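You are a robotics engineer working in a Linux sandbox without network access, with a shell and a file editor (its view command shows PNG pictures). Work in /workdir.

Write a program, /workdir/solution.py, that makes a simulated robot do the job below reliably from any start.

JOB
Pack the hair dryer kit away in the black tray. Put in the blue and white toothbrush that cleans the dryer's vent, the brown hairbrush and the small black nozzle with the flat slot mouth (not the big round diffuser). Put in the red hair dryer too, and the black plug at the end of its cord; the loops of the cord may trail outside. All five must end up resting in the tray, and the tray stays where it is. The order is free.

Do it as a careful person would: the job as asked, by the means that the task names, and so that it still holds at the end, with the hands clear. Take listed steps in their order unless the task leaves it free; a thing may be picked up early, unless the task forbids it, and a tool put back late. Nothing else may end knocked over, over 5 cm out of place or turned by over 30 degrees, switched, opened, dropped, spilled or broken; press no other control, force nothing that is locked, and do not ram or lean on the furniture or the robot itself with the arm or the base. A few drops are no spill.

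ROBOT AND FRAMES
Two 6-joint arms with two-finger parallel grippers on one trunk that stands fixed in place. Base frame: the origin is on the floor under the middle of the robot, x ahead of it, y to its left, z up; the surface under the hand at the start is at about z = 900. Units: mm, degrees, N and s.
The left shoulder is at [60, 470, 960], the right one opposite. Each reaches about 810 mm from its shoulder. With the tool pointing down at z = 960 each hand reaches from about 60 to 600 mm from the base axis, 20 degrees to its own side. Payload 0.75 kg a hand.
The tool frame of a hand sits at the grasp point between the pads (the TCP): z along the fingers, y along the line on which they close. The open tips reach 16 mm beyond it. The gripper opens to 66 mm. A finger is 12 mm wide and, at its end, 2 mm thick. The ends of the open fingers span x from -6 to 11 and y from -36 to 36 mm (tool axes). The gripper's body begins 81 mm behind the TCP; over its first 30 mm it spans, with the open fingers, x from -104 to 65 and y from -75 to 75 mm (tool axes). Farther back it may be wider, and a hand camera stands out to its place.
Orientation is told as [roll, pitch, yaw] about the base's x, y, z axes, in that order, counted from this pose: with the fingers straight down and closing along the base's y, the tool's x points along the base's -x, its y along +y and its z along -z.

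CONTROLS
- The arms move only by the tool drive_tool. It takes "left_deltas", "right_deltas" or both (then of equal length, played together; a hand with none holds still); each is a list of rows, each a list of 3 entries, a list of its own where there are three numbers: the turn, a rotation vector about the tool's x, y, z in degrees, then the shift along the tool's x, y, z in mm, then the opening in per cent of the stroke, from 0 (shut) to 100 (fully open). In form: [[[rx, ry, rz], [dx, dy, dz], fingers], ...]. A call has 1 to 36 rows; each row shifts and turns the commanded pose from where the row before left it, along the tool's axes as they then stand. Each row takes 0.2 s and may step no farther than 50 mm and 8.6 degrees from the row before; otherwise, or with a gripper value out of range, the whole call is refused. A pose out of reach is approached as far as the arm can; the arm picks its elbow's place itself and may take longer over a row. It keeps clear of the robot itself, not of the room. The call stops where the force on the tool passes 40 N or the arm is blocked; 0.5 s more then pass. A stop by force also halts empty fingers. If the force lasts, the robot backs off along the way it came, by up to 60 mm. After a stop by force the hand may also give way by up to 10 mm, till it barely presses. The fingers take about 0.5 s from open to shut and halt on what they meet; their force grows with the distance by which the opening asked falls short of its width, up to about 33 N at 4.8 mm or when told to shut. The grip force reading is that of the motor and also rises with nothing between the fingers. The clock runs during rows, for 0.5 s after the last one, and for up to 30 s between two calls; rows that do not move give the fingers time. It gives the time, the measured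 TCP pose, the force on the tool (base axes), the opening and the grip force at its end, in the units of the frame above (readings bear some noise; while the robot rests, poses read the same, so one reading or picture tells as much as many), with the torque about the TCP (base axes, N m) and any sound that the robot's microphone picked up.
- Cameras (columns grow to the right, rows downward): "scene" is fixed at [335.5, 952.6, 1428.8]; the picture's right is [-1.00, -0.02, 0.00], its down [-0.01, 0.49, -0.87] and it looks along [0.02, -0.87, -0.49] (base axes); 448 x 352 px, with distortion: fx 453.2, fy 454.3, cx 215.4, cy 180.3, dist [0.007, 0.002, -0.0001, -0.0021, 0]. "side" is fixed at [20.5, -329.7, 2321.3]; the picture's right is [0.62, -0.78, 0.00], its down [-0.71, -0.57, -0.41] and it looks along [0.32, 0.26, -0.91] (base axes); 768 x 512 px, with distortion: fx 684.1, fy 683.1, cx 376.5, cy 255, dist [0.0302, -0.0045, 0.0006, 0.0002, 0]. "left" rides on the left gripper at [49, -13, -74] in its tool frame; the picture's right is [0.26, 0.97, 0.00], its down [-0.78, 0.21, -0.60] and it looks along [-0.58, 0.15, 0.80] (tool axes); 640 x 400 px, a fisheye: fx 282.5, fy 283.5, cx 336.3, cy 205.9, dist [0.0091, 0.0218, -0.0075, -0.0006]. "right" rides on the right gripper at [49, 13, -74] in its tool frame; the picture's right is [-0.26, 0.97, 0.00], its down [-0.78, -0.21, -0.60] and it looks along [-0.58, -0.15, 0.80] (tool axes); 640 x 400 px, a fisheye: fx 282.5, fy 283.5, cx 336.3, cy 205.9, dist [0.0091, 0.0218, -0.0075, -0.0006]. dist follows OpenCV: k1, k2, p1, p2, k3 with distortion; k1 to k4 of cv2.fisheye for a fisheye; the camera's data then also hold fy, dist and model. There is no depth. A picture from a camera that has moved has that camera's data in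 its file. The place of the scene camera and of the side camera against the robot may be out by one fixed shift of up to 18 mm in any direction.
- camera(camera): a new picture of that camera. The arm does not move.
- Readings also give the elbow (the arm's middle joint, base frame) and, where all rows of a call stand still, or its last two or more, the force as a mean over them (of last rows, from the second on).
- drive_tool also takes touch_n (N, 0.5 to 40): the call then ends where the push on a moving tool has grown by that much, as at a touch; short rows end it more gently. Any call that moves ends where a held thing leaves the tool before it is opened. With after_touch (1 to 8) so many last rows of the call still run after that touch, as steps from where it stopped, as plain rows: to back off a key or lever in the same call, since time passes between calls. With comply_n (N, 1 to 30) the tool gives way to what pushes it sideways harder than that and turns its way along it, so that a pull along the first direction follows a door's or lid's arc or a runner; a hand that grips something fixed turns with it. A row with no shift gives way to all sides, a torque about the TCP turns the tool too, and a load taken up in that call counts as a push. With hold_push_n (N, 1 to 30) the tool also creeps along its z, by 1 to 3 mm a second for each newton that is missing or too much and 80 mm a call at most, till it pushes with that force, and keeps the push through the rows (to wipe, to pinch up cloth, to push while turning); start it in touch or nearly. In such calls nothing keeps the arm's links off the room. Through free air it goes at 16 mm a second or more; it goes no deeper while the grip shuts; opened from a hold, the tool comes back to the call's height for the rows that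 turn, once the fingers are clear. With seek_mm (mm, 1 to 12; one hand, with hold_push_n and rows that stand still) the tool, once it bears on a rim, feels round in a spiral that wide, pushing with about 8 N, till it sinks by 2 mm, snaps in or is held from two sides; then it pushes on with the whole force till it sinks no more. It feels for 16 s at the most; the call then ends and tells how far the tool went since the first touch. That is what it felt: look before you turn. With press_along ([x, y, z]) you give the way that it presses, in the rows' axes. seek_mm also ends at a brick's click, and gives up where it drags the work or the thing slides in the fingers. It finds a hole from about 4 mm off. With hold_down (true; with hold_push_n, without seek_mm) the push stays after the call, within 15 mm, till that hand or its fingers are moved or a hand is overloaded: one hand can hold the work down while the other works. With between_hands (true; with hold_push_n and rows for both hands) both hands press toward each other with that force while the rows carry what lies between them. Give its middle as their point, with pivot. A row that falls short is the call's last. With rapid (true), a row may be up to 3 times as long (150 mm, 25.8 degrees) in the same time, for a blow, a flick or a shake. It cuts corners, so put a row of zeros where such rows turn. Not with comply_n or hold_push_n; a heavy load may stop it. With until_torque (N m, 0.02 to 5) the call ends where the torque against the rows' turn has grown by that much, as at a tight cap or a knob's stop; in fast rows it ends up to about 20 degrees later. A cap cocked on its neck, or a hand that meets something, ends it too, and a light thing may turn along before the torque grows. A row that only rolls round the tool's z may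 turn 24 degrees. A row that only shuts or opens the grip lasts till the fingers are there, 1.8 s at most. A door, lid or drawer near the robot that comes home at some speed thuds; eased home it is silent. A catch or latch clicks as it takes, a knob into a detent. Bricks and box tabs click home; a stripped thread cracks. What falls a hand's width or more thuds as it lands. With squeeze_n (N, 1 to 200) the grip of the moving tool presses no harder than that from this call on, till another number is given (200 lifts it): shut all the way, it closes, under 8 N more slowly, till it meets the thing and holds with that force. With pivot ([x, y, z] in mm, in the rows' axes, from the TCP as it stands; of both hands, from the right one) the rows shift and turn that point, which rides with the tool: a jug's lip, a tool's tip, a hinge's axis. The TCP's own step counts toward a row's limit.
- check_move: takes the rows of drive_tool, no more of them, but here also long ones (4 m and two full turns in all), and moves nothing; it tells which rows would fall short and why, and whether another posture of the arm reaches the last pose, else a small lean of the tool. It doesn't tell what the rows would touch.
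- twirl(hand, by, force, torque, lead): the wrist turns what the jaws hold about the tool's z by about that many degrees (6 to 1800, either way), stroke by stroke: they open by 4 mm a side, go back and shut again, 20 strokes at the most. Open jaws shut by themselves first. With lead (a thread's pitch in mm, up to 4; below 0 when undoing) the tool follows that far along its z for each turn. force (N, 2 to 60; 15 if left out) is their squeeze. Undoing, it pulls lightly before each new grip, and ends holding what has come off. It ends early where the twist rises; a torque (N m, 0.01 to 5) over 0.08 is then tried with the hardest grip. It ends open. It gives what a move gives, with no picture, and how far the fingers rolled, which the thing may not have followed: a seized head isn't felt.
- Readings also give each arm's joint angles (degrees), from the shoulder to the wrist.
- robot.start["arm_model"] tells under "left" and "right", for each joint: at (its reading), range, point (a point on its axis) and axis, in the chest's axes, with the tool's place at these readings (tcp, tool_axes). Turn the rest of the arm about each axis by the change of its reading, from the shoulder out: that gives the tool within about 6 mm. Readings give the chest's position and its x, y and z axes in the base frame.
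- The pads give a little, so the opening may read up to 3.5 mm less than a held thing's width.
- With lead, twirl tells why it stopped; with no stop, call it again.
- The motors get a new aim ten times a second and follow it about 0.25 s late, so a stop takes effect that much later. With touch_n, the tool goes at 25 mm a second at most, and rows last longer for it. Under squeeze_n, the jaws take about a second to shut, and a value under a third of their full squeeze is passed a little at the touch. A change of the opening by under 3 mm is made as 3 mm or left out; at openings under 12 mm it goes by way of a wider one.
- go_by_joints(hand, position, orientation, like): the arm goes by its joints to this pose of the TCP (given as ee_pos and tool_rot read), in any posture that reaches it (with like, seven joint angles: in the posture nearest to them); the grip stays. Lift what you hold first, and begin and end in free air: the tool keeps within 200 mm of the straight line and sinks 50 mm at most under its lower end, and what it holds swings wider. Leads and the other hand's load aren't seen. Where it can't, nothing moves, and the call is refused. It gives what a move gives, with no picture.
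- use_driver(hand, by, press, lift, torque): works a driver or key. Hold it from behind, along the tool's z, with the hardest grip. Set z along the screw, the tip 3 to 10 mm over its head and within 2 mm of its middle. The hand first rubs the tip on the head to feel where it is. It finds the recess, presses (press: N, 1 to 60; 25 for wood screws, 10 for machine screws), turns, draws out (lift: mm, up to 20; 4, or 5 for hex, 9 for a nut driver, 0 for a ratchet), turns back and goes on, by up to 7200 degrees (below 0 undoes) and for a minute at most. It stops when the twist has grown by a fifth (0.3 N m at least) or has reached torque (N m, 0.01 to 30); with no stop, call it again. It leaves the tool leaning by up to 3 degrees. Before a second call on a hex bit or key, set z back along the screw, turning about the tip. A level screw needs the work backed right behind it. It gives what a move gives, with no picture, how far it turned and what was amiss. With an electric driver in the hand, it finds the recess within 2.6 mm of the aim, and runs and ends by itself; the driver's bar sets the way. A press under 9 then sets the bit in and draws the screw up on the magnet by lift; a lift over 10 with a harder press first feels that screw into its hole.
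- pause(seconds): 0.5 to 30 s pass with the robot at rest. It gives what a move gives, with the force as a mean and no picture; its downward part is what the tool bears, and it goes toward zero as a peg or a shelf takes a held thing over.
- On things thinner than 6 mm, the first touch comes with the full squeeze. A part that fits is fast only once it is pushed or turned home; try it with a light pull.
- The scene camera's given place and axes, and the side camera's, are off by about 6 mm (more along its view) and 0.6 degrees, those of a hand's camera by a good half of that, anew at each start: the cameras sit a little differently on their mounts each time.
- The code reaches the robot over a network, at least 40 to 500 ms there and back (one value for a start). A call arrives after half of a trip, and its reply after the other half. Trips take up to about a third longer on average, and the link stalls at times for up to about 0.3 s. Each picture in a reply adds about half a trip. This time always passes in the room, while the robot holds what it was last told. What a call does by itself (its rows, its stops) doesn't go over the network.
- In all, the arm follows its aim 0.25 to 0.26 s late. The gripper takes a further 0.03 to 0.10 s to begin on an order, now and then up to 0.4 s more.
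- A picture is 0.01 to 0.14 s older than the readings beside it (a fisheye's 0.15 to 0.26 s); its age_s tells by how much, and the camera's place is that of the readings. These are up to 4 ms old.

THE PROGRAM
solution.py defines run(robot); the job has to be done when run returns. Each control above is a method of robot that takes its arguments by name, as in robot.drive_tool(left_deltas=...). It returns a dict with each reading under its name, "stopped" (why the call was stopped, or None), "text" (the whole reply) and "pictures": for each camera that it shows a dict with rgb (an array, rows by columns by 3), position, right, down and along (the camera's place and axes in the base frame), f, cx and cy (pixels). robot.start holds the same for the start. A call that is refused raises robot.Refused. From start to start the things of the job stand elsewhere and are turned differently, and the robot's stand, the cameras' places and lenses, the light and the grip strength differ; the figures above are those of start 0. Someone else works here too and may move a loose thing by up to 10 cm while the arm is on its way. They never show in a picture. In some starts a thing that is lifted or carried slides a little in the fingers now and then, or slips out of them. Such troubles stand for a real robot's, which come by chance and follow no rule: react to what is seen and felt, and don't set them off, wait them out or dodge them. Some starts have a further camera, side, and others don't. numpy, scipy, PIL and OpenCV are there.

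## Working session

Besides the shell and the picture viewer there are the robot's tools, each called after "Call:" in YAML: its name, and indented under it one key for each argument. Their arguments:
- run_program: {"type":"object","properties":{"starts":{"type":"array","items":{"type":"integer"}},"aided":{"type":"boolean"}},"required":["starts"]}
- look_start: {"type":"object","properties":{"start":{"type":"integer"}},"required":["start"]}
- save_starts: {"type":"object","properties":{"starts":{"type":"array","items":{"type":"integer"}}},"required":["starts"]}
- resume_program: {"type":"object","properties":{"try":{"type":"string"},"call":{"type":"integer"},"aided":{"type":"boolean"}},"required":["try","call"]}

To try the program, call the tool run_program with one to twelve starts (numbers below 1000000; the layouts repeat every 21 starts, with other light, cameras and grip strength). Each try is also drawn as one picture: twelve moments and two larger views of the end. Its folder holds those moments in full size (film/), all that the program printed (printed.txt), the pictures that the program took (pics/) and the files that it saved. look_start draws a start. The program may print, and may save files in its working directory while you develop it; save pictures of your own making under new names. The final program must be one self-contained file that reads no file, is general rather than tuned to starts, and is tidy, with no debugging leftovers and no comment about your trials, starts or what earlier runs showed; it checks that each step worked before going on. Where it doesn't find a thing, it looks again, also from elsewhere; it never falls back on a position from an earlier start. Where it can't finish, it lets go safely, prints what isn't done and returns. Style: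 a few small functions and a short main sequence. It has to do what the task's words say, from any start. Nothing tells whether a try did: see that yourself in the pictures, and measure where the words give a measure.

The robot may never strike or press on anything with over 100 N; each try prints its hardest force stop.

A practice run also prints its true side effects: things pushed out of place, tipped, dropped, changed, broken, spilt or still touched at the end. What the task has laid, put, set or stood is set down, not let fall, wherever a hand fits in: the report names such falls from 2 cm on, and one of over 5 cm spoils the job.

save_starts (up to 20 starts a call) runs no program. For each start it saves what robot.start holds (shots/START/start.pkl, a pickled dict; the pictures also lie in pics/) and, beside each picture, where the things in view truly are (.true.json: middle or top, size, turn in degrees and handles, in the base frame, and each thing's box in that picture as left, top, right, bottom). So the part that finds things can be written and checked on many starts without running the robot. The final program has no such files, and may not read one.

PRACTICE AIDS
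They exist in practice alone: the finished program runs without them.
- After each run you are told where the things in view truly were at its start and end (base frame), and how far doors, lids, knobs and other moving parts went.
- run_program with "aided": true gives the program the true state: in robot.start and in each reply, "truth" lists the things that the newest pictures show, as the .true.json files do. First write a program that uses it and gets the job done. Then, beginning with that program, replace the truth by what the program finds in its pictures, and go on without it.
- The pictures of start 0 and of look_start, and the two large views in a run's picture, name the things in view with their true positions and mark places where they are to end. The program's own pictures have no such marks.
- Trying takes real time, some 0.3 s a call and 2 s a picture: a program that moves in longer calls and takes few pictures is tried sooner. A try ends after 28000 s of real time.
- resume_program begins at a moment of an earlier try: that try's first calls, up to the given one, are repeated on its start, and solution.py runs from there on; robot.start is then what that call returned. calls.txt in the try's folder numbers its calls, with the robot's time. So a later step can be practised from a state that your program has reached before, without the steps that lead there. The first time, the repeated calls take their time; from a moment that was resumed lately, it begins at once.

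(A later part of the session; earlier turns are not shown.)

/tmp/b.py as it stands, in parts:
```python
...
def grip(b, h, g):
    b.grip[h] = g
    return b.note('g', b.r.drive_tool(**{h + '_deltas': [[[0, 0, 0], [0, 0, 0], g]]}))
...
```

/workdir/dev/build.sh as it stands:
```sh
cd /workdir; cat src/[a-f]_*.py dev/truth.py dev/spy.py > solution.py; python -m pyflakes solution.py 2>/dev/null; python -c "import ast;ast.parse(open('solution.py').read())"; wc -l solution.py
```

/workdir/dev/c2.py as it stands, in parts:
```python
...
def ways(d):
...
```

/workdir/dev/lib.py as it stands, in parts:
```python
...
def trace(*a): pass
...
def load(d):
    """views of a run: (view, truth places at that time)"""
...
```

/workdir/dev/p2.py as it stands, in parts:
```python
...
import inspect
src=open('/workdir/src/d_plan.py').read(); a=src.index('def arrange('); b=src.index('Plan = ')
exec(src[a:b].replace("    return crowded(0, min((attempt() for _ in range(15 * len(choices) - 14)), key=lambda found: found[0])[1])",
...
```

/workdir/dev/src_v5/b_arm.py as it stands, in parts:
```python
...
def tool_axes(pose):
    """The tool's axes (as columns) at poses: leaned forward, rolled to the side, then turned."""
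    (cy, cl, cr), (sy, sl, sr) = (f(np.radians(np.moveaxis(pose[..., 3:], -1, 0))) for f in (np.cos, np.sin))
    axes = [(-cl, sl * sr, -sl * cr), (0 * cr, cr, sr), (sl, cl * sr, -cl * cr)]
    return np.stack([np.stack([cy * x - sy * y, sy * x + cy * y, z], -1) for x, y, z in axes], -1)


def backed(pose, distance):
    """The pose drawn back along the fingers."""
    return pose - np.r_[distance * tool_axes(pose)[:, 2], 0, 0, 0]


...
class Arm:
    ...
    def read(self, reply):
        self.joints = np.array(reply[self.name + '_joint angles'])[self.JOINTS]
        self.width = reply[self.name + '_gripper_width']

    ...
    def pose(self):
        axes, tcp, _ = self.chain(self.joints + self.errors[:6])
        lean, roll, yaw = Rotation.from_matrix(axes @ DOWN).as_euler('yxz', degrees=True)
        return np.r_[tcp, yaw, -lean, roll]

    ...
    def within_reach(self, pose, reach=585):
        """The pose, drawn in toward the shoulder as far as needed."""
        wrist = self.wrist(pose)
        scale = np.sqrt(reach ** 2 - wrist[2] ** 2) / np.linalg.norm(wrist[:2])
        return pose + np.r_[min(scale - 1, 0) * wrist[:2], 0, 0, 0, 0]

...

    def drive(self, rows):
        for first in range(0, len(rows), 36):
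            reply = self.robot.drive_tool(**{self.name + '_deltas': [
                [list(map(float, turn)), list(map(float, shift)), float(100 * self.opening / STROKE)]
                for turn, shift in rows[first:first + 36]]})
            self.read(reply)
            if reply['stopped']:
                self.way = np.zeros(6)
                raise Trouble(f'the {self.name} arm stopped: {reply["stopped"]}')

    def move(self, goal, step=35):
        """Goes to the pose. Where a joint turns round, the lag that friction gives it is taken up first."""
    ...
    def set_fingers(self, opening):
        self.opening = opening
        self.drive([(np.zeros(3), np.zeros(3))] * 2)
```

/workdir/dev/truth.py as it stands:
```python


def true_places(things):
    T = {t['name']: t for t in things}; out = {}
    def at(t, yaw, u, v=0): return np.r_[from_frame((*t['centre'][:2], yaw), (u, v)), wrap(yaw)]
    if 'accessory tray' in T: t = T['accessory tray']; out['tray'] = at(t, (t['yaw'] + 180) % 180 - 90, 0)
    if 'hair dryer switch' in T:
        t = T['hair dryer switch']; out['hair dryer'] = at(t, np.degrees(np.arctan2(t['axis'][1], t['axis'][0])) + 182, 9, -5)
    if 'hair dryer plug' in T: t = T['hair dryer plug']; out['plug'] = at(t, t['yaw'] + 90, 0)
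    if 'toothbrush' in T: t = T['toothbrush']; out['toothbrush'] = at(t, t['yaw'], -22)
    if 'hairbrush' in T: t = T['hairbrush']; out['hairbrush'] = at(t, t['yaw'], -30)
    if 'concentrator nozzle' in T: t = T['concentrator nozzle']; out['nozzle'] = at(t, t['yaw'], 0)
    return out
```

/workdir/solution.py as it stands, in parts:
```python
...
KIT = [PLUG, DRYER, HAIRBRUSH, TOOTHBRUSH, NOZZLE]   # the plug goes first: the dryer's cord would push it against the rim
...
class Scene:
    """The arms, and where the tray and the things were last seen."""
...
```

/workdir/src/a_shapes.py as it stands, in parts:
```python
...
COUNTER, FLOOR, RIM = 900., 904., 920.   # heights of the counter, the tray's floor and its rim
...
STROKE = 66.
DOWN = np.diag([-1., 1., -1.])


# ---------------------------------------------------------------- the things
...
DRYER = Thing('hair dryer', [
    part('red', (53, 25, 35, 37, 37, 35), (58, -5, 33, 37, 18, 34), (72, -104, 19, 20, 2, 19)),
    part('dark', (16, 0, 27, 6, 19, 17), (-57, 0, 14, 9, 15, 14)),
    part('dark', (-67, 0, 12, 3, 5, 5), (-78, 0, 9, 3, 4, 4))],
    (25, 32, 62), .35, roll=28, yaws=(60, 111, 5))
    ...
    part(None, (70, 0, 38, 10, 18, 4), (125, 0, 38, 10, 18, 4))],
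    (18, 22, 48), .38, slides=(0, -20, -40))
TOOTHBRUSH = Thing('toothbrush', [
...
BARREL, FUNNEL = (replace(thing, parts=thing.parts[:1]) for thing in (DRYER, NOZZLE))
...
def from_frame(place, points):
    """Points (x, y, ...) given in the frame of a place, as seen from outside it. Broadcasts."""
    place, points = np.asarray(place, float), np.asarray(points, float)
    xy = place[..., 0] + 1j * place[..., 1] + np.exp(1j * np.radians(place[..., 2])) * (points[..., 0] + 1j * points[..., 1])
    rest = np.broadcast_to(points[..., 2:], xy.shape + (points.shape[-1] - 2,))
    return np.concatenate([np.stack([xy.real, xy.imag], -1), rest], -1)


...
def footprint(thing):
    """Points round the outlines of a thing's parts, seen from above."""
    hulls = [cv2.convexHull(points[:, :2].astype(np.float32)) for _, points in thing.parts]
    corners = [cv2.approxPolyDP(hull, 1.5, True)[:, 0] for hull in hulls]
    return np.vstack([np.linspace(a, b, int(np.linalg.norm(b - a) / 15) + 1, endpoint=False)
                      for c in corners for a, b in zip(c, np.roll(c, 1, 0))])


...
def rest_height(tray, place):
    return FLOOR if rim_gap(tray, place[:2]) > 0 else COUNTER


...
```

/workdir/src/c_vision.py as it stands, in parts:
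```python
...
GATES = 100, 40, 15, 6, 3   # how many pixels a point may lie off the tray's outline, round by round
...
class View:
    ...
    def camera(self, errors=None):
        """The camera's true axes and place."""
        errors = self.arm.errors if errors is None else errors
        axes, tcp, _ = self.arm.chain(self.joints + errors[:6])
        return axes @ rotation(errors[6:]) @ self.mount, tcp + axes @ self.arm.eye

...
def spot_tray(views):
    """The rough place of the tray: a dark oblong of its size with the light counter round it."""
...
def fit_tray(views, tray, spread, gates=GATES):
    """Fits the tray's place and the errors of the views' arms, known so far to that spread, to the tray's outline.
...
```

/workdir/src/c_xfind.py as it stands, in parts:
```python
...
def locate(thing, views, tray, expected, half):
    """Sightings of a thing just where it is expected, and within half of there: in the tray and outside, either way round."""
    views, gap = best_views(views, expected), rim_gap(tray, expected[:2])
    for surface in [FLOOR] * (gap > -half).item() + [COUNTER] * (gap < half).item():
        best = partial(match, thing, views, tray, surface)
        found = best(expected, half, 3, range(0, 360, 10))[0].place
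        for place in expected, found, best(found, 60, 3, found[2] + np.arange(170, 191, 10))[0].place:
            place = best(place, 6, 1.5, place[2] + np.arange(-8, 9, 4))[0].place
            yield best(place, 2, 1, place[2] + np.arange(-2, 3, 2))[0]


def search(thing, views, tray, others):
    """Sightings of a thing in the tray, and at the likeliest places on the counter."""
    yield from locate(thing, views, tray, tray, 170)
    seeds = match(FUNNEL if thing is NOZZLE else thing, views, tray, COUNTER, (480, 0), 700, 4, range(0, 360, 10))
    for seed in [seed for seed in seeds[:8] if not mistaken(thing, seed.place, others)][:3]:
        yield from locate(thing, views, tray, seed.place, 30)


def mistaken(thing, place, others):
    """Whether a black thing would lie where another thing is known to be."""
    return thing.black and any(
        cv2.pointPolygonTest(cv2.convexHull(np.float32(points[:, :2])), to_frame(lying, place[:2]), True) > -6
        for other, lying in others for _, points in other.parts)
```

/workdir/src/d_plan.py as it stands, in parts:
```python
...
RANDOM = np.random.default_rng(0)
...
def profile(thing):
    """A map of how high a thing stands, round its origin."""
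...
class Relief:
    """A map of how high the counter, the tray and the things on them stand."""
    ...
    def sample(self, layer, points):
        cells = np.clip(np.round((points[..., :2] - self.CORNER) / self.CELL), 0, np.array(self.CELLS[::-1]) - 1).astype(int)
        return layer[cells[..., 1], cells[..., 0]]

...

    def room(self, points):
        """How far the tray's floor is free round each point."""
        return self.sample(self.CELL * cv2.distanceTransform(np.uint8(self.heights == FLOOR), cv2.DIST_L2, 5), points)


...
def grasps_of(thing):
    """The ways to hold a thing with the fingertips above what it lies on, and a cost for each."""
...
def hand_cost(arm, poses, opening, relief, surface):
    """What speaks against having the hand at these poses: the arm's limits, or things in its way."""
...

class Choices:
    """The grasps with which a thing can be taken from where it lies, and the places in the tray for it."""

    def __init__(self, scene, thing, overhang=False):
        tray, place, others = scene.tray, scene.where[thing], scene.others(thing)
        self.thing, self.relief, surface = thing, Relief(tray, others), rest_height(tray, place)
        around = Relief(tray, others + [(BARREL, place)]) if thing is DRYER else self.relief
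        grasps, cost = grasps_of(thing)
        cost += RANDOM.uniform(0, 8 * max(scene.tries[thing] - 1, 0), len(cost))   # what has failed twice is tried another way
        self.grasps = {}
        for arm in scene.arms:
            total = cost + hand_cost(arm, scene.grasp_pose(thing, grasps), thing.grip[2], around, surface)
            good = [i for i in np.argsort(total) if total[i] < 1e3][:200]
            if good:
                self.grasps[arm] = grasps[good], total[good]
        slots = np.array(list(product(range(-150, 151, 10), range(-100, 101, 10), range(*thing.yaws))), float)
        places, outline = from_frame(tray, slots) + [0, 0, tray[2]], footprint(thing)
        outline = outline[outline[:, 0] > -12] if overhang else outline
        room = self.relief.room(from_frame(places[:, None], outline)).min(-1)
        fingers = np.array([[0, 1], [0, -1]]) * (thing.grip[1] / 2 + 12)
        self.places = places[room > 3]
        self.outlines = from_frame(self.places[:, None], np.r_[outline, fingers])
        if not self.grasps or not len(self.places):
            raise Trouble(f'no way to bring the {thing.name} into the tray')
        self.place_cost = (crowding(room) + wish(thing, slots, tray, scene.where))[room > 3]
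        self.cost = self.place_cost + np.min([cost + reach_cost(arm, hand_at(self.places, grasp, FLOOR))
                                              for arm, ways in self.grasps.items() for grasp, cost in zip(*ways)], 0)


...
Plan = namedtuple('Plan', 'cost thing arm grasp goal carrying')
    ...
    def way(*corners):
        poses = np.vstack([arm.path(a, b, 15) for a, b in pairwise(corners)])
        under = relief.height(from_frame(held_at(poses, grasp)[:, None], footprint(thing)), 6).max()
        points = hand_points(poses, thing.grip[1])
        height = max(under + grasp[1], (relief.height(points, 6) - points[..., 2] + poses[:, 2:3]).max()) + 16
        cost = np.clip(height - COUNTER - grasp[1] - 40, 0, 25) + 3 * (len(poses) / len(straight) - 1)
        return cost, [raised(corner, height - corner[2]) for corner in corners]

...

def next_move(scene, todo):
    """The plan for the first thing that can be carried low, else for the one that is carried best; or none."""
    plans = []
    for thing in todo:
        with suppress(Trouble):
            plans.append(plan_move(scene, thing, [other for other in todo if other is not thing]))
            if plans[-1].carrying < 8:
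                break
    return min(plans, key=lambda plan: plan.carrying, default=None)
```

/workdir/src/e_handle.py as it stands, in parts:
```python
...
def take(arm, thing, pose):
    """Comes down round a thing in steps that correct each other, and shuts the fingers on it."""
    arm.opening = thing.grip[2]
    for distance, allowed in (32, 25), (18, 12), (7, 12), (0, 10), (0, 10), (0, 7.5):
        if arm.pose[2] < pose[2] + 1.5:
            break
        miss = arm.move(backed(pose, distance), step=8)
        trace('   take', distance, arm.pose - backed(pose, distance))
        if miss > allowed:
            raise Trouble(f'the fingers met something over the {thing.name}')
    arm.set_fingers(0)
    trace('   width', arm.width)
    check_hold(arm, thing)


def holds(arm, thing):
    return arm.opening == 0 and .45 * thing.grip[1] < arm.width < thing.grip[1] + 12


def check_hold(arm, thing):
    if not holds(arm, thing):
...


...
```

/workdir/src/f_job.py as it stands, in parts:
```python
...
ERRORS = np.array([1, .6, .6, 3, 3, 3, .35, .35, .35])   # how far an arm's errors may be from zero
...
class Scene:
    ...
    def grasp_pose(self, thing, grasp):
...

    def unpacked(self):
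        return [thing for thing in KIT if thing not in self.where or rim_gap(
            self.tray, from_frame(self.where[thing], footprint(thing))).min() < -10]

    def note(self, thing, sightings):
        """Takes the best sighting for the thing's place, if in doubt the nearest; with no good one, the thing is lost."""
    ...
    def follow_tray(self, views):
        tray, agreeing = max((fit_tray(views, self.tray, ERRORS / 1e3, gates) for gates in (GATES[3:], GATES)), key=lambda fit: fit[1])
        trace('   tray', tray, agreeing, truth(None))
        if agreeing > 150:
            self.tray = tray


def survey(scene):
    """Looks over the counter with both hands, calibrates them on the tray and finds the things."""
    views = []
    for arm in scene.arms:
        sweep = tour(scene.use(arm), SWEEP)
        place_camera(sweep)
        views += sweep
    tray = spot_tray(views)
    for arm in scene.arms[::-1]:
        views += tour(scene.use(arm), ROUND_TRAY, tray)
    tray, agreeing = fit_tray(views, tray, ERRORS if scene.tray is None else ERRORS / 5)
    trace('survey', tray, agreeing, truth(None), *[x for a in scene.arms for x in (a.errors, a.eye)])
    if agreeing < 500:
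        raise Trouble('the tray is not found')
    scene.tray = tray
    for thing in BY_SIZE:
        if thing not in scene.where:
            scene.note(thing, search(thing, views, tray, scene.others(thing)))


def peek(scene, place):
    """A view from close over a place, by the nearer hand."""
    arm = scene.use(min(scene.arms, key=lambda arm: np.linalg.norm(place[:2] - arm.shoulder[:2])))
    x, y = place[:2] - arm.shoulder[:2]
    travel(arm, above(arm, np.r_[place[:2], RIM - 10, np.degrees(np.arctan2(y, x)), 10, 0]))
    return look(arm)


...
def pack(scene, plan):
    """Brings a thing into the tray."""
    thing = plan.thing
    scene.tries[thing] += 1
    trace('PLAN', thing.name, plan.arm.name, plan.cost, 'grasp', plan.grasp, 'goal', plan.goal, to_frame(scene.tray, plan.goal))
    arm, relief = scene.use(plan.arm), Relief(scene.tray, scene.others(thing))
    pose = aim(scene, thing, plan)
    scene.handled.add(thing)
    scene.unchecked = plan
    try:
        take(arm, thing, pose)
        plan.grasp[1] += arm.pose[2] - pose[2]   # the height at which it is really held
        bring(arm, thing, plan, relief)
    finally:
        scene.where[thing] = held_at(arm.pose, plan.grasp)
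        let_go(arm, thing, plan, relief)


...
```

```bash
cd /workdir; cp -r src dev/src_v6; python - <<'EOF'
import re
def sub(f,a,b):
    s=open('src/'+f).read(); assert s.count(a)==1,(f,a,s.count(a)); open('src/'+f,'w').write(s.replace(a,b))
sub('a_shapes.py',"(18, 22, 48), .38, slides=(0, -20, -40))","(18, 24, 48), .38, slides=(0, 8, -15))")
sub('b_arm.py','''    """The pose drawn back along the fingers."""
    return pose - np.r_[distance * tool_axes(pose)[:, 2], 0, 0, 0]''','''    """Poses drawn back along the fingers."""
    return pose - distance * np.concatenate([tool_axes(pose)[..., 2], 0 * pose[..., 3:]], -1)''')
sub('b_arm.py','''    def drive(self, rows):
        for first in range(0, len(rows), 36):
            reply = self.robot.drive_tool(**{''','''    def drive(self, rows, **options):
        for first in range(0, len(rows), 36):
            reply = self.robot.drive_tool(**options, **{''')
sub('b_arm.py','''        self.drive([(np.zeros(3), np.zeros(3))] * 2)''','''        self.drive([STILL] * 2)''')
sub('a_shapes.py','''DOWN = np.diag([-1., 1., -1.])
''','''DOWN = np.diag([-1., 1., -1.])
STILL = np.zeros(3), np.zeros(3)         # a row that neither turns nor shifts the tool
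''')
sub('c_xfind.py','''        found = best(expected, half, 3, range(0, 360, 10))[0].place
        for place in expected, found, best(found, 60, 3, found[2] + np.arange(170, 191, 10))[0].place:
''','''        found = [sighting.place for sighting in best(expected, half, 3, range(0, 360, 10))[:3]]
        for place in expected, *found, best(found[0], 60, 3, found[0][2] + np.arange(170, 191, 10))[0].place:
''')
sub('d_plan.py','''    def room(self, points):
        """How far the tray's floor is free round each point."""
        return self.sample(self.CELL * cv2.distanceTransform(np.uint8(self.heights == FLOOR), cv2.DIST_L2, 5), points)''','''    def room(self, points, surface=FLOOR):
        """How far a surface is free round each point."""
        return self.sample(self.CELL * cv2.distanceTransform(np.uint8(self.heights == surface), cv2.DIST_L2, 5), points)''')
sub('d_plan.py','''class Choices:
    """The grasps with which a thing can be taken from where it lies, and the places in the tray for it."""

    def __init__(self, scene, thing, overhang=False):
        tray, place, others = scene.tray, scene.where[thing], scene.others(thing)
        self.thing, self.relief, surface = thing, Relief(tray, others), rest_height(tray, place)
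        around = Relief(tray, others + [(BARREL, place)]) if thing is DRYER else self.relief
        grasps, cost = grasps_of(thing)
        cost += RANDOM.uniform(0, 8 * max(scene.tries[thing] - 1, 0), len(cost))   # what has failed twice is tried another way
        self.grasps = {}
        for arm in scene.arms:
            total = cost + hand_cost(arm, scene.grasp_pose(thing, grasps), thing.grip[2], around, surface)
            good = [i for i in np.argsort(total) if total[i] < 1e3][:200]
            if good:
                self.grasps[arm] = grasps[good], total[good]
''','''def free_grasps(scene, thing):
    """For each arm that has any: the best grasps that it reaches with nothing in the hand's way, and their costs."""
    place, (grasps, cost), ways = scene.where[thing], grasps_of(thing), {}
    relief = Relief(scene.tray, scene.others(thing) + [(BARREL, place)] * (thing is DRYER))
    noise = RANDOM.uniform(0, 8 * max(scene.tries[thing] - 1, 0), len(cost))   # what has failed twice is tried another way
    for arm in scene.arms:
        total = cost + hand_cost(arm, scene.grasp_pose(thing, grasps), thing.grip[2], relief, rest_height(scene.tray, place))
        if good := [i for i in np.argsort(total + noise) if total[i] < 100][:200]:
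            ways[arm] = grasps[good], (total + noise)[good]
    return ways


class Choices:
    """The grasps with which a thing can be taken from where it lies, and the places in the tray for it."""

    def __init__(self, scene, thing, overhang=False):
        tray = scene.tray
        self.thing, self.relief, self.grasps = thing, Relief(tray, scene.others(thing)), free_grasps(scene, thing)
''')
sub('d_plan.py','''def next_move(scene, todo):
    """The plan for the first thing that can be carried low, else for the one that is carried best; or none."""
    plans = []
    for thing in todo:
        with suppress(Trouble):
''','''def plan_drag(scene, thing):
    """The best arm and pose to put shut fingertips on a thing, and a freer place to drag it to."""
    place, relief = scene.where[thing], Relief(scene.tray, scene.others(thing))
    surface, goals = rest_height(scene.tray, place), place + from_frame([(0, 0, yaw) for yaw in range(0, 360, 15)], (30, 0, 0))
    goal = goals[np.minimum(relief.room(from_frame(goals[:, None], footprint(thing)), surface), 40).sum(-1).argmax()]
    grasps = np.array(list(product([0], [profile(thing)[80, 80]], range(0, 360, 90), range(-20, 41, 10), (-15, 0, 15))), float)
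    poses, plans = backed(scene.grasp_pose(thing, grasps), 16), []
    for arm in scene.arms:
        cost = hand_cost(arm, poses, 0, relief, surface) + np.linalg.norm(grasps[:, 3:], axis=1) / 10
        plans.append(Plan(cost.min(), thing, arm, grasps[cost.argmin()], goal, None))
    return min(plans, key=first)


def next_move(scene, todo):
    """The plan to drag a hemmed-in thing clear, else for the first thing that can be carried low or the one carried best."""
    for thing in todo:
        if not free_grasps(scene, thing) and (plan := plan_drag(scene, thing)).cost < 100:
            return plan
    plans = []
    for thing in todo:
        with suppress(Trouble):
''')
sub('e_handle.py',".45 * thing.grip[1] < arm.width < thing.grip[1] + 12",".45 < arm.width / thing.grip[1] < 1.3")
s=open('src/e_handle.py').read()
s+='''

def drag(arm, pose, shift):
    """Presses the shut fingertips on a thing at the pose, slides it along and draws back."""
    arm.opening = 0
    try:
        for distance in 50, 42:
            arm.move(backed(pose, distance), step=8)
        trace('   drag', arm.pose - pose)
        arm.drive([STILL] * 12 + [(np.zeros(3), shift @ tool_axes(pose) / 10)] * 10, hold_push_n=3)
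        trace('   drag', arm.pose - pose, shift)
    finally:
        arm.move(arm.within_reach(backed(arm.pose, 35), 598), step=10)
'''
open('src/e_handle.py','w').write(s)
sub('e_handle.py','''        check_hold(arm, thing)


def let_go''','''        check_hold(arm, thing)
        probe(arm, thing, pose is corners[0] or pose is way[-1], start)


def let_go''')
sub('f_job.py','''    scene.unchecked = plan
    try:''','''    scene.unchecked = plan
    if plan.carrying is None:
        return drag(arm, pose, (plan.goal - scene.where[thing]) * [1, 1, 0])
    try:''')
sub('f_job.py',".min() < -10]",".min() < -13]")
sub('f_job.py','''        tray, agreeing = max((fit_tray(views, self.tray, ERRORS / 1e3, gates) for gates in (GATES[3:], GATES)), key=lambda fit: fit[1])
''','''        guesses = (self.tray, GATES[3:]), (self.tray, GATES), (spot_tray(views), GATES)
        tray, agreeing = max((fit_tray(views, guess, ERRORS / 1e3, gates) for guess, gates in guesses), key=lambda fit: fit[1])
''')
EOF
cat >> dev/spy.py <<'EOF'
def probe(arm, thing, now, start):
    if not now or 'truth' not in arm.robot.start: return
    name = {'plug': 'hair dryer plug', 'nozzle': 'concentrator nozzle'}.get(thing.name, thing.name)
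    for t in arm.robot._r.camera(camera=arm.name).get('truth', []):
        if t['name'] == name: trace('   probe', thing.name, 'tilt', t['tilt'], 'z', t['centre'][2], 'lift', arm.pose[2] - start[2], 'rest', round(t['centre'][2] - (arm.pose[2] - start[2]), 1))
EOF
cd dev; echo "def probe(*a): pass" >> lib.py; bash build.sh; export OMP_NUM_THREADS=1; time K=peek W=6 python k6.py plug '015_start13[139]' '015_start141' '016_start15[0135]'
```

```text
1068 solution.py
plug peek in 49 bad 1 T [35. 44. 52.] F [24. 36. 60.] margin [-1. 11. 26.] err [-1.6  0.7 -1.1] [1.1 1.3 2. ]
     plug peek 139 73 T 0.59 [-1 -2 2] F 0.60 [ 56  -1 -179]
     plug peek 139 55 T 0.55 [-3 0 -1] F 0.54 [ 55  1 -177]
     plug peek 139 27 T 0.35 [-3 3 -7] F 0.33 [-80 107 173]
     plug peek 139 90 T 0.58 [-2 -0 -2] F 0.52 [ 54 -3 178]
     plug peek 139 63 T 0.60 [-3 0 -3] F 0.53 [ 55  -1 -179]
     plug peek 155 88 T 0.36 [-3 -0 2] F 0.24 [ 97 36 -78]
real	0m39.535s
user	1m12.352s
sys	0m2.877s
```

```bash
cd /workdir; python - <<'EOF'
def sub(f,a,b):
    s=open('src/'+f).read(); assert s.count(a)==1,(f,a,s.count(a)); open('src/'+f,'w').write(s.replace(a,b))
sub('f_job.py','''            scene.note(thing, search(thing, views, tray, scene.others(thing)))
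''','''            sightings = sorted(search(thing, views, tray, scene.others(thing)), key=rank)
            scene.note(thing, sightings)
            for _, place in [s for s in sightings if not mistaken(thing, s.place, scene.others(thing))][:1]:
                if thing not in scene.where:
                    scene.note(thing, locate(thing, [peek(scene, place, RANDOM.uniform(-45, 45))], tray, place, 100))
''')
sub('f_job.py','''def peek(scene, place):
    """A view from close over a place, by the nearer hand."""''','''def peek(scene, place, turn=0):
    """A view from close over a place, by the nearer hand."""''')
sub('f_job.py',"np.degrees(np.arctan2(y, x)), 10, 0]","np.degrees(np.arctan2(y, x)) + turn, 10, 0]")
EOF
bash dev/build.sh; grep -n "look.*call" runs/016_start167/trace.txt | sed -n 55,75p; grep -n "PLAN\|TROUBLE" runs/016_start167/trace.txt | cut -c1-80
```

```text
1072 solution.py
164:   look 74 call 318 left [ 559.4  318.7 1020.   -17.9   -0.5   -1.2]
166:   look 75 call 321 left [565.5 317.7 976.9 -17.9  -0.2   0.1]
177:   look 76 call 335 left [ 558.6  317.8 1026.4  -18.1   -0.1   -0.2]
178:   look 77 call 338 left [ 273.8  146.2 1110.9  -10.3   21.2    0.2]
179:   look 78 call 341 left [ 376.2  175.5 1090.8  -75.    11.5   -0.6]
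180:   look 79 call 344 left [ 366.8  204.8 1077.  -129.8   -0.    10.2]
181:   look 80 call 347 left [ 406.3  255.8 1089.9  -30.    25.    -0.2]
186:   look 81 call 350 left [ 316.5   34.9 1026.9  -59.5   10.     0.5]
189:   look 82 call 353 left [ 560.4  316.7 1021.   -16.3   -0.3   -0.9]
191:   look 83 call 356 left [570.  319.3 977.8 -15.6  -0.2   0.1]
203:   look 84 call 371 left [ 505.5  277.  1024.9    8.9   -0.3    0.4]
204:   look 85 call 374 left [ 274.5  146.5 1110.9  -10.    20.9    0.5]
205:   look 86 call 377 left [ 377.   173.9 1087.7  -75.2   12.    -0.5]
206:   look 87 call 380 left [ 366.1  206.3 1079.4 -129.9   -0.1    9.8]
207:   look 88 call 383 left [ 406.2  254.7 1090.4  -30.1   25.    -0.4]
212:   look 89 call 386 left [ 317.1   37.  1025.2  -59.5    9.8    0.7]
215:   look 90 call 389 left [ 513.8  281.6 1021.4 -179.1   10.6    0.5]
217:   look 91 call 392 left [ 524.7  277.6  973.5 -177.8   10.5   -0.3]
239:   look 92 call 417 left [ 321.4  177.5 1025.9  -97.2   10.     0.4]
240:   look 93 call 420 left [ 275.1  146.7 1110.2  -10.3   20.3   -0. ]
241:   look 94 call 423 left [ 377.5  176.4 1089.3  -74.9   11.9   -0.6]
7:PLAN plug right 12.7 grasp [  0.   18.6 180.   25.    4. ] goal [327.5  63.9 1
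34:PLAN hair dryer right 26.9 grasp [ 0.  33.5  0.  40.  24. ] goal [418.3  93.5
92:PLAN plug left 113.0 grasp [ 0. 14.  0.  0.  0.] goal [327.3  64.2 159.8] [-1
101:TROUBLE the fingers met something over the plug
111:PLAN hairbrush left 5.9 grasp [  0.   21.5 180.   10.    4. ] goal [454.3 20
116:TROUBLE the hairbrush is not where it was
117:PLAN hairbrush left 5.9 grasp [  0.   21.5 180.   10.    4. ] goal [454.3 20
163:PLAN toothbrush left 3.6 grasp [  0.  14. 180.   0.   0.] goal [315.4 161.5 
176:TROUBLE the left arm stopped: stopped in row 1 (left hand): the held thing l
188:PLAN toothbrush left 3.8 grasp [  0.  14. 180.   0.   0.] goal [315.6 161.6 
202:TROUBLE the left arm stopped: stopped in row 7 (left hand): the held thing l
214:PLAN toothbrush left 116.4 grasp [ 0.  15.7  0.  10.   0. ] goal [315.3 161.
338:PLAN toothbrush left 127.4 grasp [ 0.  17.4  0.  30.   0. ] goal [423.3 -34.
372:PLAN hair dryer left 124.8 grasp [  0.  30. 180.  40.  16.] goal [460.9  90.
375:TROUBLE the hair dryer is not where it was
376:PLAN nozzle left 0.0 grasp [  0.  19. 180.   0.   0.] goal [385.8 168.6 407.
```

```bash
cd /workdir; cat > dev/resume.sh <<'EOF'
# usage: resume.sh RUN  -> solution.py able to start from a moment of RUN
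bash /workdir/dev/build.sh
python - <<PY
import pickle, numpy as np
st = pickle.load(open('/workdir/runs/$1/log.pkl','rb'))[0][-1]
keep = {k: st[k] for k in ('arm_model', 'chest position')}
def plain(x): return {k: plain(v) for k, v in x.items()} if isinstance(x, dict) else np.asarray(x).tolist() if not isinstance(x, str) else x
open('/workdir/solution.py','a').write('''
_KEEP = %r
_run2 = run
_init = Scene.__init__
def _init2(self, robot):
    _init(self, robot); self.handled = set(KIT)
Scene.__init__ = _init2
class _Re:
    def __init__(s, r): s._q = r; s.start = {**_KEEP, **r.pause(seconds=.5), **({'truth': []} if 'truth' in r.start else {})}
    def __getattr__(s, n): return getattr(s._q, n)
def run(robot): _run2(_Re(robot))
''' % plain(keep))
PY
EOF
bash dev/resume.sh 016_start167
```

```text
1072 solution.py
```

Call:
resume_program:
  try: "016_start167"
  call: 386
  aided: true

```text
start 167: the program ran to its end; ended at 1550 s after 390 calls; force stops 0; side effects: toothbrush was let fall 3 cm into its place; picture: runs/018_start167/film.png
truly, at the start (base frame, mm): toothbrush middle [540.0, 321.0, 908.0], turned 161.0 degrees; accessory tray middle [448.0, 129.0, 910.0], turned -91.0 degrees; hairbrush middle [464.0, 475.0, 920.0], turned -39.0 degrees; concentrator nozzle middle [294.0, 344.0, 928.0], turned -60.0 degrees; hair dryer plug middle [376.0, -40.0, 909.0], turned 92.0 degrees; hair dryer middle [600.0, -336.0, 921.0], turned 130.0 degrees; hair dryer cord middle [441.0, -216.0, 905.0]
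truly, at the end (base frame, mm): toothbrush middle [486.0, 272.0, 908.0], turned 180.0 degrees; accessory tray middle [447.0, 121.0, 910.0], turned -89.0 degrees; hairbrush middle [486.0, 197.0, 924.0], turned -8.0 degrees; concentrator nozzle middle [328.0, 90.0, 932.0], turned 143.0 degrees; hair dryer plug middle [322.0, 13.0, 913.0], turned 106.0 degrees; hair dryer middle [452.0, 71.0, 930.0], turned -111.0 degrees; outlet switch middle [646.0, 695.0, 1017.0], turned to -12.0 degrees (shut -12.0, open 12.0); hair dryer cord middle [376.0, -157.0, 910.0]; fan wheel middle [429.0, 133.0, 943.0], turned to 2.0 degrees (shut 0.0, open 360.0)
truly, parts that move: outlet switch turns from -12 (shut) to 12 (open) degrees: -12 at the start, -12 to -12 on the way, -12 at the end; hair dryer switch slides from 0 (shut) to 22 (open) mm: 0 at the start, 0 to 0 on the way, 0 at the end; fan wheel turns from 0 (shut) to 360 (open) degrees: 2 at the start, 2 to 2 on the way, 2 at the end
Not done: not seen in the tray: toothbrush.
```

```bash
cd /workdir/runs; d=$(ls -d *start167 | tail -1); grep -v "look" $d/trace.txt | cut -c1-170; cat $d/printed.txt | tail
```

```text
survey [446.7 124.8   1.6] 2378 TRUE [447. 121.   1.] [-0.4  0.5 -0.2 -0.8  1.3 -0.2  0.   0.   0.1] [ 46.8 -11.9 -75. ] [ 1.1  0.6 -0.6 -1.6 -1.1  0.7  0.2 -0.1  0.1] [ 
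   note hair dryer [425.  78.  62.] TRUE [421.  79.  61.] | 0.71 [425.  78.  62.] 0.41 [ 509.  172. -116.] 0.17 [415. 252. 154.]
   note hairbrush [450. 206.  -8.] TRUE [456. 201.  -8.] | 0.67 [450. 206.  -8.] 0.39 [420. 211. 170.] 0.29 [389. 249. -80.]
   note toothbrush [512. 276. 178.] TRUE [ 506.  271. -180.] | 0.80 [512. 276. 178.] 0.80 [512. 276. 178.] 0.78 [ 512.  276. -178.]
   note nozzle [292. 346. -60.] TRUE [294. 344. -60.] | 0.99 [292. 346. -60.] 0.99 [292. 346. -60.] 0.99 [292. 346. -60.]
   note plug 0 TRUE [ 322.   13. -164.] | 0.30 [ 380. -134. -124.] 0.30 [ 380. -134. -124.] 0.30 [ 244. -468.  106.]
   note plug 0 TRUE [ 322.   13. -164.] | 0.31 [ 378. -136. -122.] 0.31 [ 378. -136. -122.] 0.23 [ 459.  -70. -128.]
survey [447.1 125.6   1.7] 2405 TRUE [447. 121.   1.] [-0.5  0.5 -0.2 -0.8  1.4 -0.2 -0.   0.1  0.1] [ 46.6 -12.  -74.9] [ 1.2  0.6 -0.7 -1.6 -1.1  0.7  0.2 -0.1  0.1] [ 
   note plug [ 325.   14. -162.] TRUE [ 322.   13. -164.] | 0.48 [ 325.   14. -162.] 0.30 [ 244. -476.   78.] 0.30 [ 244. -476.   78.]
PLAN toothbrush left 5.0 grasp [  0.    9.4   0.  -10.    0. ] goal [512.5 306.  178. ] [ 70.5 178.5 178. ]
   note toothbrush [ 512.  276. -178.] TRUE [ 506.  271. -180.] | 0.87 [ 512.  276. -178.] 0.84 [ 512.  277. -178.] 0.60 [504. 278.   0.]
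   note toothbrush [ 512.  276. -178.] TRUE [ 506.  271. -180.] | 0.89 [ 512.  276. -178.] 0.89 [ 512.  276. -178.] 0.66 [524. 276.   0.]
   drag [-6.7 -1.2 41.1 -0.1 -0.1 -0.1]
   drag [-1.3 27.4  5.5  0.1  0.8 -0.4] [ 0.5 29.5  0. ]
   tray [447.5 125.2   1.6] 947 TRUE [447. 121.   1.]
   note hair dryer [424.  79.  62.] TRUE [421.  79.  61.] | 0.62 [424.  79.  62.] 0.61 [424.  79.  62.] 0.30 [382. 161. -20.]
   note hairbrush [450. 206.  -6.] TRUE [456. 201.  -8.] | 0.72 [450. 206.  -6.] 0.71 [450. 205.  -6.] 0.39 [406. 250. -94.]
   note toothbrush [ 514.  278. -178.] TRUE [ 507.  273. -180.] | 0.82 [ 514.  278. -178.] 0.82 [ 514.  278. -178.] 0.66 [528. 279.   2.]
   note plug [ 329.   16. -164.] TRUE [ 322.   13. -164.] | 0.53 [ 329.   16. -164.] 0.53 [ 329.   17. -162.] 0.26 [277.   2.  14.]
PLAN toothbrush left 2.0 grasp [ 0.   9.4 90.  10.   0. ] goal [ 513.5  308.  -178. ] [  71.   180.9 -178. ]
   note toothbrush [ 512.  280. -180.] TRUE [ 507.  273. -180.] | 0.94 [ 512.  280. -180.] 0.94 [ 512.  280. -180.] 0.62 [524. 280.  -2.]
   note toothbrush [ 512.  280. -180.] TRUE [ 507.  273. -180.] | 1.00 [ 512.  280. -180.] 1.00 [ 512.  280. -180.] 0.62 [527. 280.   2.]
   drag [-0.1  6.7 41.7 -0.1  0.  -0. ]
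   drag [ 1.2 26.2  8.8 -0.3 -0.  -0.2] [ 1.5 28.5  0. ]
   tray [447.1 125.4   1.6] 844 TRUE [447. 121.   1.]
   note hair dryer [425.  78.  62.] TRUE [421.  79.  61.] | 0.61 [425.  78.  62.] 0.60 [424.  79.  62.] 0.30 [382. 157. -18.]
   note hairbrush [450. 206.  -6.] TRUE [456. 201.  -8.] | 0.71 [450. 206.  -6.] 0.71 [450. 206.  -6.] 0.40 [406. 250. -92.]
   note toothbrush [ 514.  278. -180.] TRUE [ 507.  273. -180.] | 0.82 [ 514.  278. -180.] 0.82 [ 514.  278. -180.] 0.64 [528. 278.   0.]
   note plug [ 328.   17. -162.] TRUE [ 322.   13. -164.] | 0.55 [ 328.   17. -162.] 0.55 [ 328.   17. -162.] 0.26 [ 431.   55. -116.]
PLAN toothbrush left 2.0 grasp [ 0.   9.4 90.  10.   0. ] goal [ 513.5  308.  -180. ] [  71.5  180.7 -180. ]
   note toothbrush [ 512.  280. -180.] TRUE [ 507.  273. -180.] | 0.96 [ 512.  280. -180.] 0.96 [ 512.  280. -180.] 0.64 [525. 280.  -2.]
   note toothbrush [ 512.  280. -180.] TRUE [ 507.  273. -180.] | 1.00 [ 512.  280. -180.] 1.00 [ 512.  280. -180.] 0.61 [527. 280.   2.]
   drag [ 0.2  7.5 41.7 -0.   0.  -0. ]
   drag [ 0.5 26.2  7.8 -0.5  0.2 -0.6] [ 1.5 28.5  0. ]
   tray [447.2 125.5   1.8] 856 TRUE [447. 121.   1.]
   note hair dryer [424.  79.  62.] TRUE [421.  79.  61.] | 0.61 [424.  79.  62.] 0.61 [424.  79.  62.] 0.30 [385. 154. -26.]
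   note hairbrush [450. 206.  -6.] TRUE [456. 201.  -8.] | 0.71 [450. 206.  -6.] 0.71 [450. 206.  -6.] 0.39 [424. 211. 170.]
   note toothbrush [ 514.  277. -180.] TRUE [ 507.  271. -180.] | 0.83 [ 514.  277. -180.] 0.83 [ 514.  277. -180.] 0.63 [527. 278.   2.]
   note plug [ 328.   16. -164.] TRUE [ 322.   13. -164.] | 0.59 [ 328.   16. -164.] 0.58 [ 327.   17. -162.] 0.28 [277.   3.  12.]
PLAN toothbrush left 2.5 grasp [  0.    9.4 180.    0.  -15. ] goal [ 513.5  307.  -180. ] [  71.9  179.3 -180. ]
   note toothbrush [ 514.  278. -180.] TRUE [ 507.  271. -180.] | 0.78 [ 514.  278. -180.] 0.78 [ 514.  278. -180.] 0.61 [498. 278.   0.]
   note toothbrush [ 514.  278. -180.] TRUE [ 507.  271. -180.] | 0.76 [ 514.  278. -180.] 0.76 [ 514.  278. -180.] 0.67 [528. 277.   0.]
   drag [-1.4 10.8 41.2  0.  -0.   0.1]
   drag [-3.5 26.2  3.8  0.2 -0.9 -0. ] [-0.5 29.5  0. ]
   tray [447.1 125.5   1.7] 779 TRUE [447. 121.   1.]
   note hair dryer [424.  79.  62.] TRUE [421.  79.  61.] | 0.60 [424.  79.  62.] 0.60 [424.  79.  62.] 0.30 [385. 155. -28.]
   note hairbrush [449. 206.  -6.] TRUE [456. 201.  -8.] | 0.71 [449. 206.  -6.] 0.71 [449. 206.  -6.] 0.39 [420. 212. 170.]
   note toothbrush [ 514.  278. -180.] TRUE [ 507.  272. -180.] | 0.78 [ 514.  278. -180.] 0.78 [ 514.  278. -180.] 0.66 [528. 278.   2.]
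   note plug [ 328.   16. -164.] TRUE [ 322.   13. -164.] | 0.64 [ 328.   16. -164.] 0.64 [ 328.   16. -164.] 0.32 [277.   4.  10.]
PLAN toothbrush left 2.0 grasp [ 0.   9.4 90.  10.   0. ] goal [ 514.   307.5 -180. ] [  72.3  179.9 -180. ]
   note toothbrush [ 513.  278. -180.] TRUE [ 507.  272. -180.] | 0.97 [ 513.  278. -180.] 0.97 [ 513.  278. -180.] 0.63 [524. 278.  -2.]
   note toothbrush [ 512.  280. -180.] TRUE [ 507.  272. -180.] | 0.99 [ 512.  280. -180.] 0.99 [ 512.  280. -180.] 0.62 [526. 280.   2.]
   drag [-1.1  6.9 42.3 -0.   0.1  0.1]
   drag [-0.6 26.   7.7 -0.   0.3 -0.7] [ 1.5 28.   0. ]
   tray [446.9 125.4   1.7] 863 TRUE [447. 121.   1.]
   note hair dryer [424.  79.  62.] TRUE [421.  79.  61.] | 0.61 [425.  79.  62.] 0.61 [424.  79.  62.] 0.28 [ 512.  170. -120.]
   note hairbrush [450. 206.  -6.] TRUE [456. 201.  -8.] | 0.70 [450. 206.  -6.] 0.70 [450. 206.  -6.] 0.39 [421. 212. 170.]
   note toothbrush [ 514.  278. -180.] TRUE [ 507.  272. -180.] | 0.83 [ 514.  278. -180.] 0.83 [ 514.  278. -180.] 0.63 [528. 278.   2.]
   note plug [ 328.   16. -162.] TRUE [ 322.   13. -164.] | 0.54 [ 328.   16. -162.] 0.40 [ 329.   12. -170.] 0.25 [394. -84. -50.]
PLAN toothbrush left 2.0 grasp [ 0.   9.4 90.  10.   0. ] goal [ 514.  308. -180.] [  72.6  180.5 -180. ]
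   note toothbrush [ 512.  278. -180.] TRUE [ 507.  272. -180.] | 0.97 [ 512.  278. -180.] 0.97 [ 512.  278. -180.] 0.62 [526. 278.  -2.]
   note toothbrush [ 512.  280. -180.] TRUE [ 507.  272. -180.] | 0.98 [ 512.  280. -180.] 0.98 [ 512.  280. -180.] 0.62 [524. 280.   2.]
   drag [ 1.   6.6 41.7 -0.1 -0.1 -0.1]
   drag [ 1.4 26.6  6.6 -0.4 -0.4 -0.3] [ 2.  28.5  0. ]
   tray [446.9 125.3   1.7] 888 TRUE [447. 121.   1.]
   note hair dryer [424.  78.  62.] TRUE [421.  79.  61.] | 0.62 [424.  78.  62.] 0.62 [424.  79.  62.] 0.30 [381. 158. -18.]
   note hairbrush [450. 206.  -6.] TRUE [456. 201.  -8.] | 0.71 [450. 206.  -6.] 0.71 [450. 206.  -6.] 0.39 [405. 250. -94.]
   note toothbrush [ 514.  278. -180.] TRUE [ 508.  272. -180.] | 0.82 [ 514.  278. -180.] 0.82 [ 514.  278. -180.] 0.63 [528. 278.   2.]
   note plug [ 328.   17. -162.] TRUE [ 322.   13. -164.] | 0.54 [ 328.   17. -162.] 0.54 [ 328.   16. -162.] 0.24 [394.   9.  48.]
PLAN toothbrush left 2.0 grasp [ 0.   9.4 90.  10.   0. ] goal [ 513.5  308.  -180. ] [  72.1  180.6 -180. ]
   note toothbrush [ 512.  280. -180.] TRUE [ 508.  272. -180.] | 0.94 [ 512.  280. -180.] 0.94 [ 512.  280. -180.] 0.61 [525. 278.  -2.]
   note toothbrush [ 512.  280. -180.] TRUE [ 508.  272. -180.] | 0.99 [ 512.  280. -180.] 0.99 [ 512.  280. -180.] 0.62 [526. 280.   2.]
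   drag [-0.4  7.2 39.6  0.1 -0.1 -0. ]
   drag [ 0.  24.6  8.  -0.2  0.2 -0.4] [ 1.5 28.5  0. ]
   tray [447.1 125.5   1.6] 842 TRUE [447. 121.   1.]
   note hair dryer [424.  79.  62.] TRUE [421.  79.  61.] | 0.61 [424.  79.  62.] 0.60 [425.  79.  62.] 0.30 [382. 159. -20.]
   note hairbrush [450. 206.  -6.] TRUE [456. 201.  -8.] | 0.71 [450. 206.  -6.] 0.71 [450. 206.  -6.] 0.39 [420. 212. 170.]
   note toothbrush [ 514.  278. -180.] TRUE [ 508.  272. -180.] | 0.81 [ 514.  278. -180.] 0.81 [ 514.  278. -180.] 0.62 [528. 278.   2.]
   note plug [ 328.   16. -162.] TRUE [ 322.   13. -164.] | 0.59 [ 328.   18. -160.] 0.59 [ 328.   16. -162.] 0.26 [277.   3.  12.]
PLAN nozzle left 0.0 grasp [  0.  19. 180.   0.   0.] goal [328.   92.  151.6] [-120.   -30.   151.6]
   note nozzle [292. 347. -58.] TRUE [294. 344. -60.] | 0.80 [292. 347. -58.] 0.80 [292. 347. -58.] 0.80 [292. 347. -58.]
   note nozzle [292. 346. -58.] TRUE [294. 344. -60.] | 0.88 [292. 346. -58.] 0.87 [292. 346. -60.] 0.86 [292. 346. -58.]
   take 32 [ 1.5 -0.6  0.4  0.1  0.1  0.1]
   take 18 [ 0.6  0.3 -1.2  0.  -0.1 -0.1]
   take 7 [-0.9  0.   0.1  0.  -0.1 -0.1]
   take 0 [ 0.1 -0.5  0.7  0.  -0.2 -0.1]
   width 46.9
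   height 36.0 2
   bring [291.2 346.7 933.8] [ 0.9 -0.1 -0.7 -0.   0.4  0.1] 46.9
   bring [291.2 346.7 954.8] [ 0.2  0.4  0.3  0.1 -0.   0. ] 46.9
   probe nozzle tilt 0 z 964.0 lift 36.3 rest 927.7
   bring [294.9 321.2 954.8] [-1.   1.4  1.3  0.1 -0.1 -0. ] 46.9
   bring [298.5 295.7 954.8] [ 0.2 -1.9 -0.2 -0.1  0.2 -0.1] 46.9
   bring [302.2 270.2 954.8] [ 1.1  0.8 -0.6  0.1 -0.2 -0.1] 46.4
   bring [305.8 244.7 954.8] [-1.4 -0.7  0.1 -0.1  0.1  0.3] 46.4
   bring [309.5 219.3 954.8] [ 0.4  0.8  0.4  0.2 -0.  -0.2] 46.4
   bring [313.2 193.8 954.8] [-0.4 -1.6 -0.8 -0.2  0.1  0.3] 46.4
   bring [316.9 168.4 954.8] [0.6 1.2 0.9 0.2 0.1 0. ] 46.4
   bring [320.6 142.9 954.8] [-0.9  0.5 -0.6 -0.1  0.   0.2] 46.4
   bring [324.3 117.5 954.8] [ 0.7 -0.5 -0.2  0.1  0.3 -0.1] 46.4
   bring [328.   92.  954.8] [-0.1 -0.2  0.8 -0.  -0.1 -0. ] 46.4
   probe nozzle tilt 1 z 964.0 lift 36.8 rest 927.2
   bring [328.   92.  943.8] [  -0.7    0.6   -0.6 -360.3    0.1   -0.1] 46.4
   bring [328.   92.  933.8] [   0.6   -0.3    0.1 -359.8    0.1    0.3] 46.4
   bring [328.   92.  927.8] [  -1.2   -0.1   -0.3 -360.3   -0.4    0.1] 46.4
   bring [328.   92.  923.8] [   0.7   -0.    -0.3 -360.1   -0.2   -0. ] 46.4
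   tray [447.1 125.4   1.6] 909 TRUE [447. 121.   1.]
   note hair dryer [423.  79.  62.] TRUE [421.  79.  61.] | 0.44 [423.  79.  62.] 0.43 [423.  80.  62.] 0.39 [ 509.  170. -120.]
   note hairbrush [450. 206.  -6.] TRUE [456. 201.  -8.] | 0.71 [450. 206.  -6.] 0.71 [450. 206.  -6.] 0.39 [406. 250. -92.]
   note toothbrush [ 514.  278. -180.] TRUE [ 508.  272. -180.] | 0.80 [ 514.  278. -180.] 0.80 [ 514.  278. -180.] 0.69 [528. 278.   2.]
   note nozzle [ 327.   93. -218.] TRUE [328.  90. 143.] | 0.58 [ 327.   93. -218.] 0.58 [ 327.   93. -218.] 0.57 [ 327.   93. -216.]
   note plug [ 328.   17. -162.] TRUE [ 322.   13. -164.] | 0.56 [ 328.   17. -162.] 0.56 [ 327.   16. -162.] 0.31 [276.   6.   6.]
Not done: not seen in the tray: toothbrush.
```

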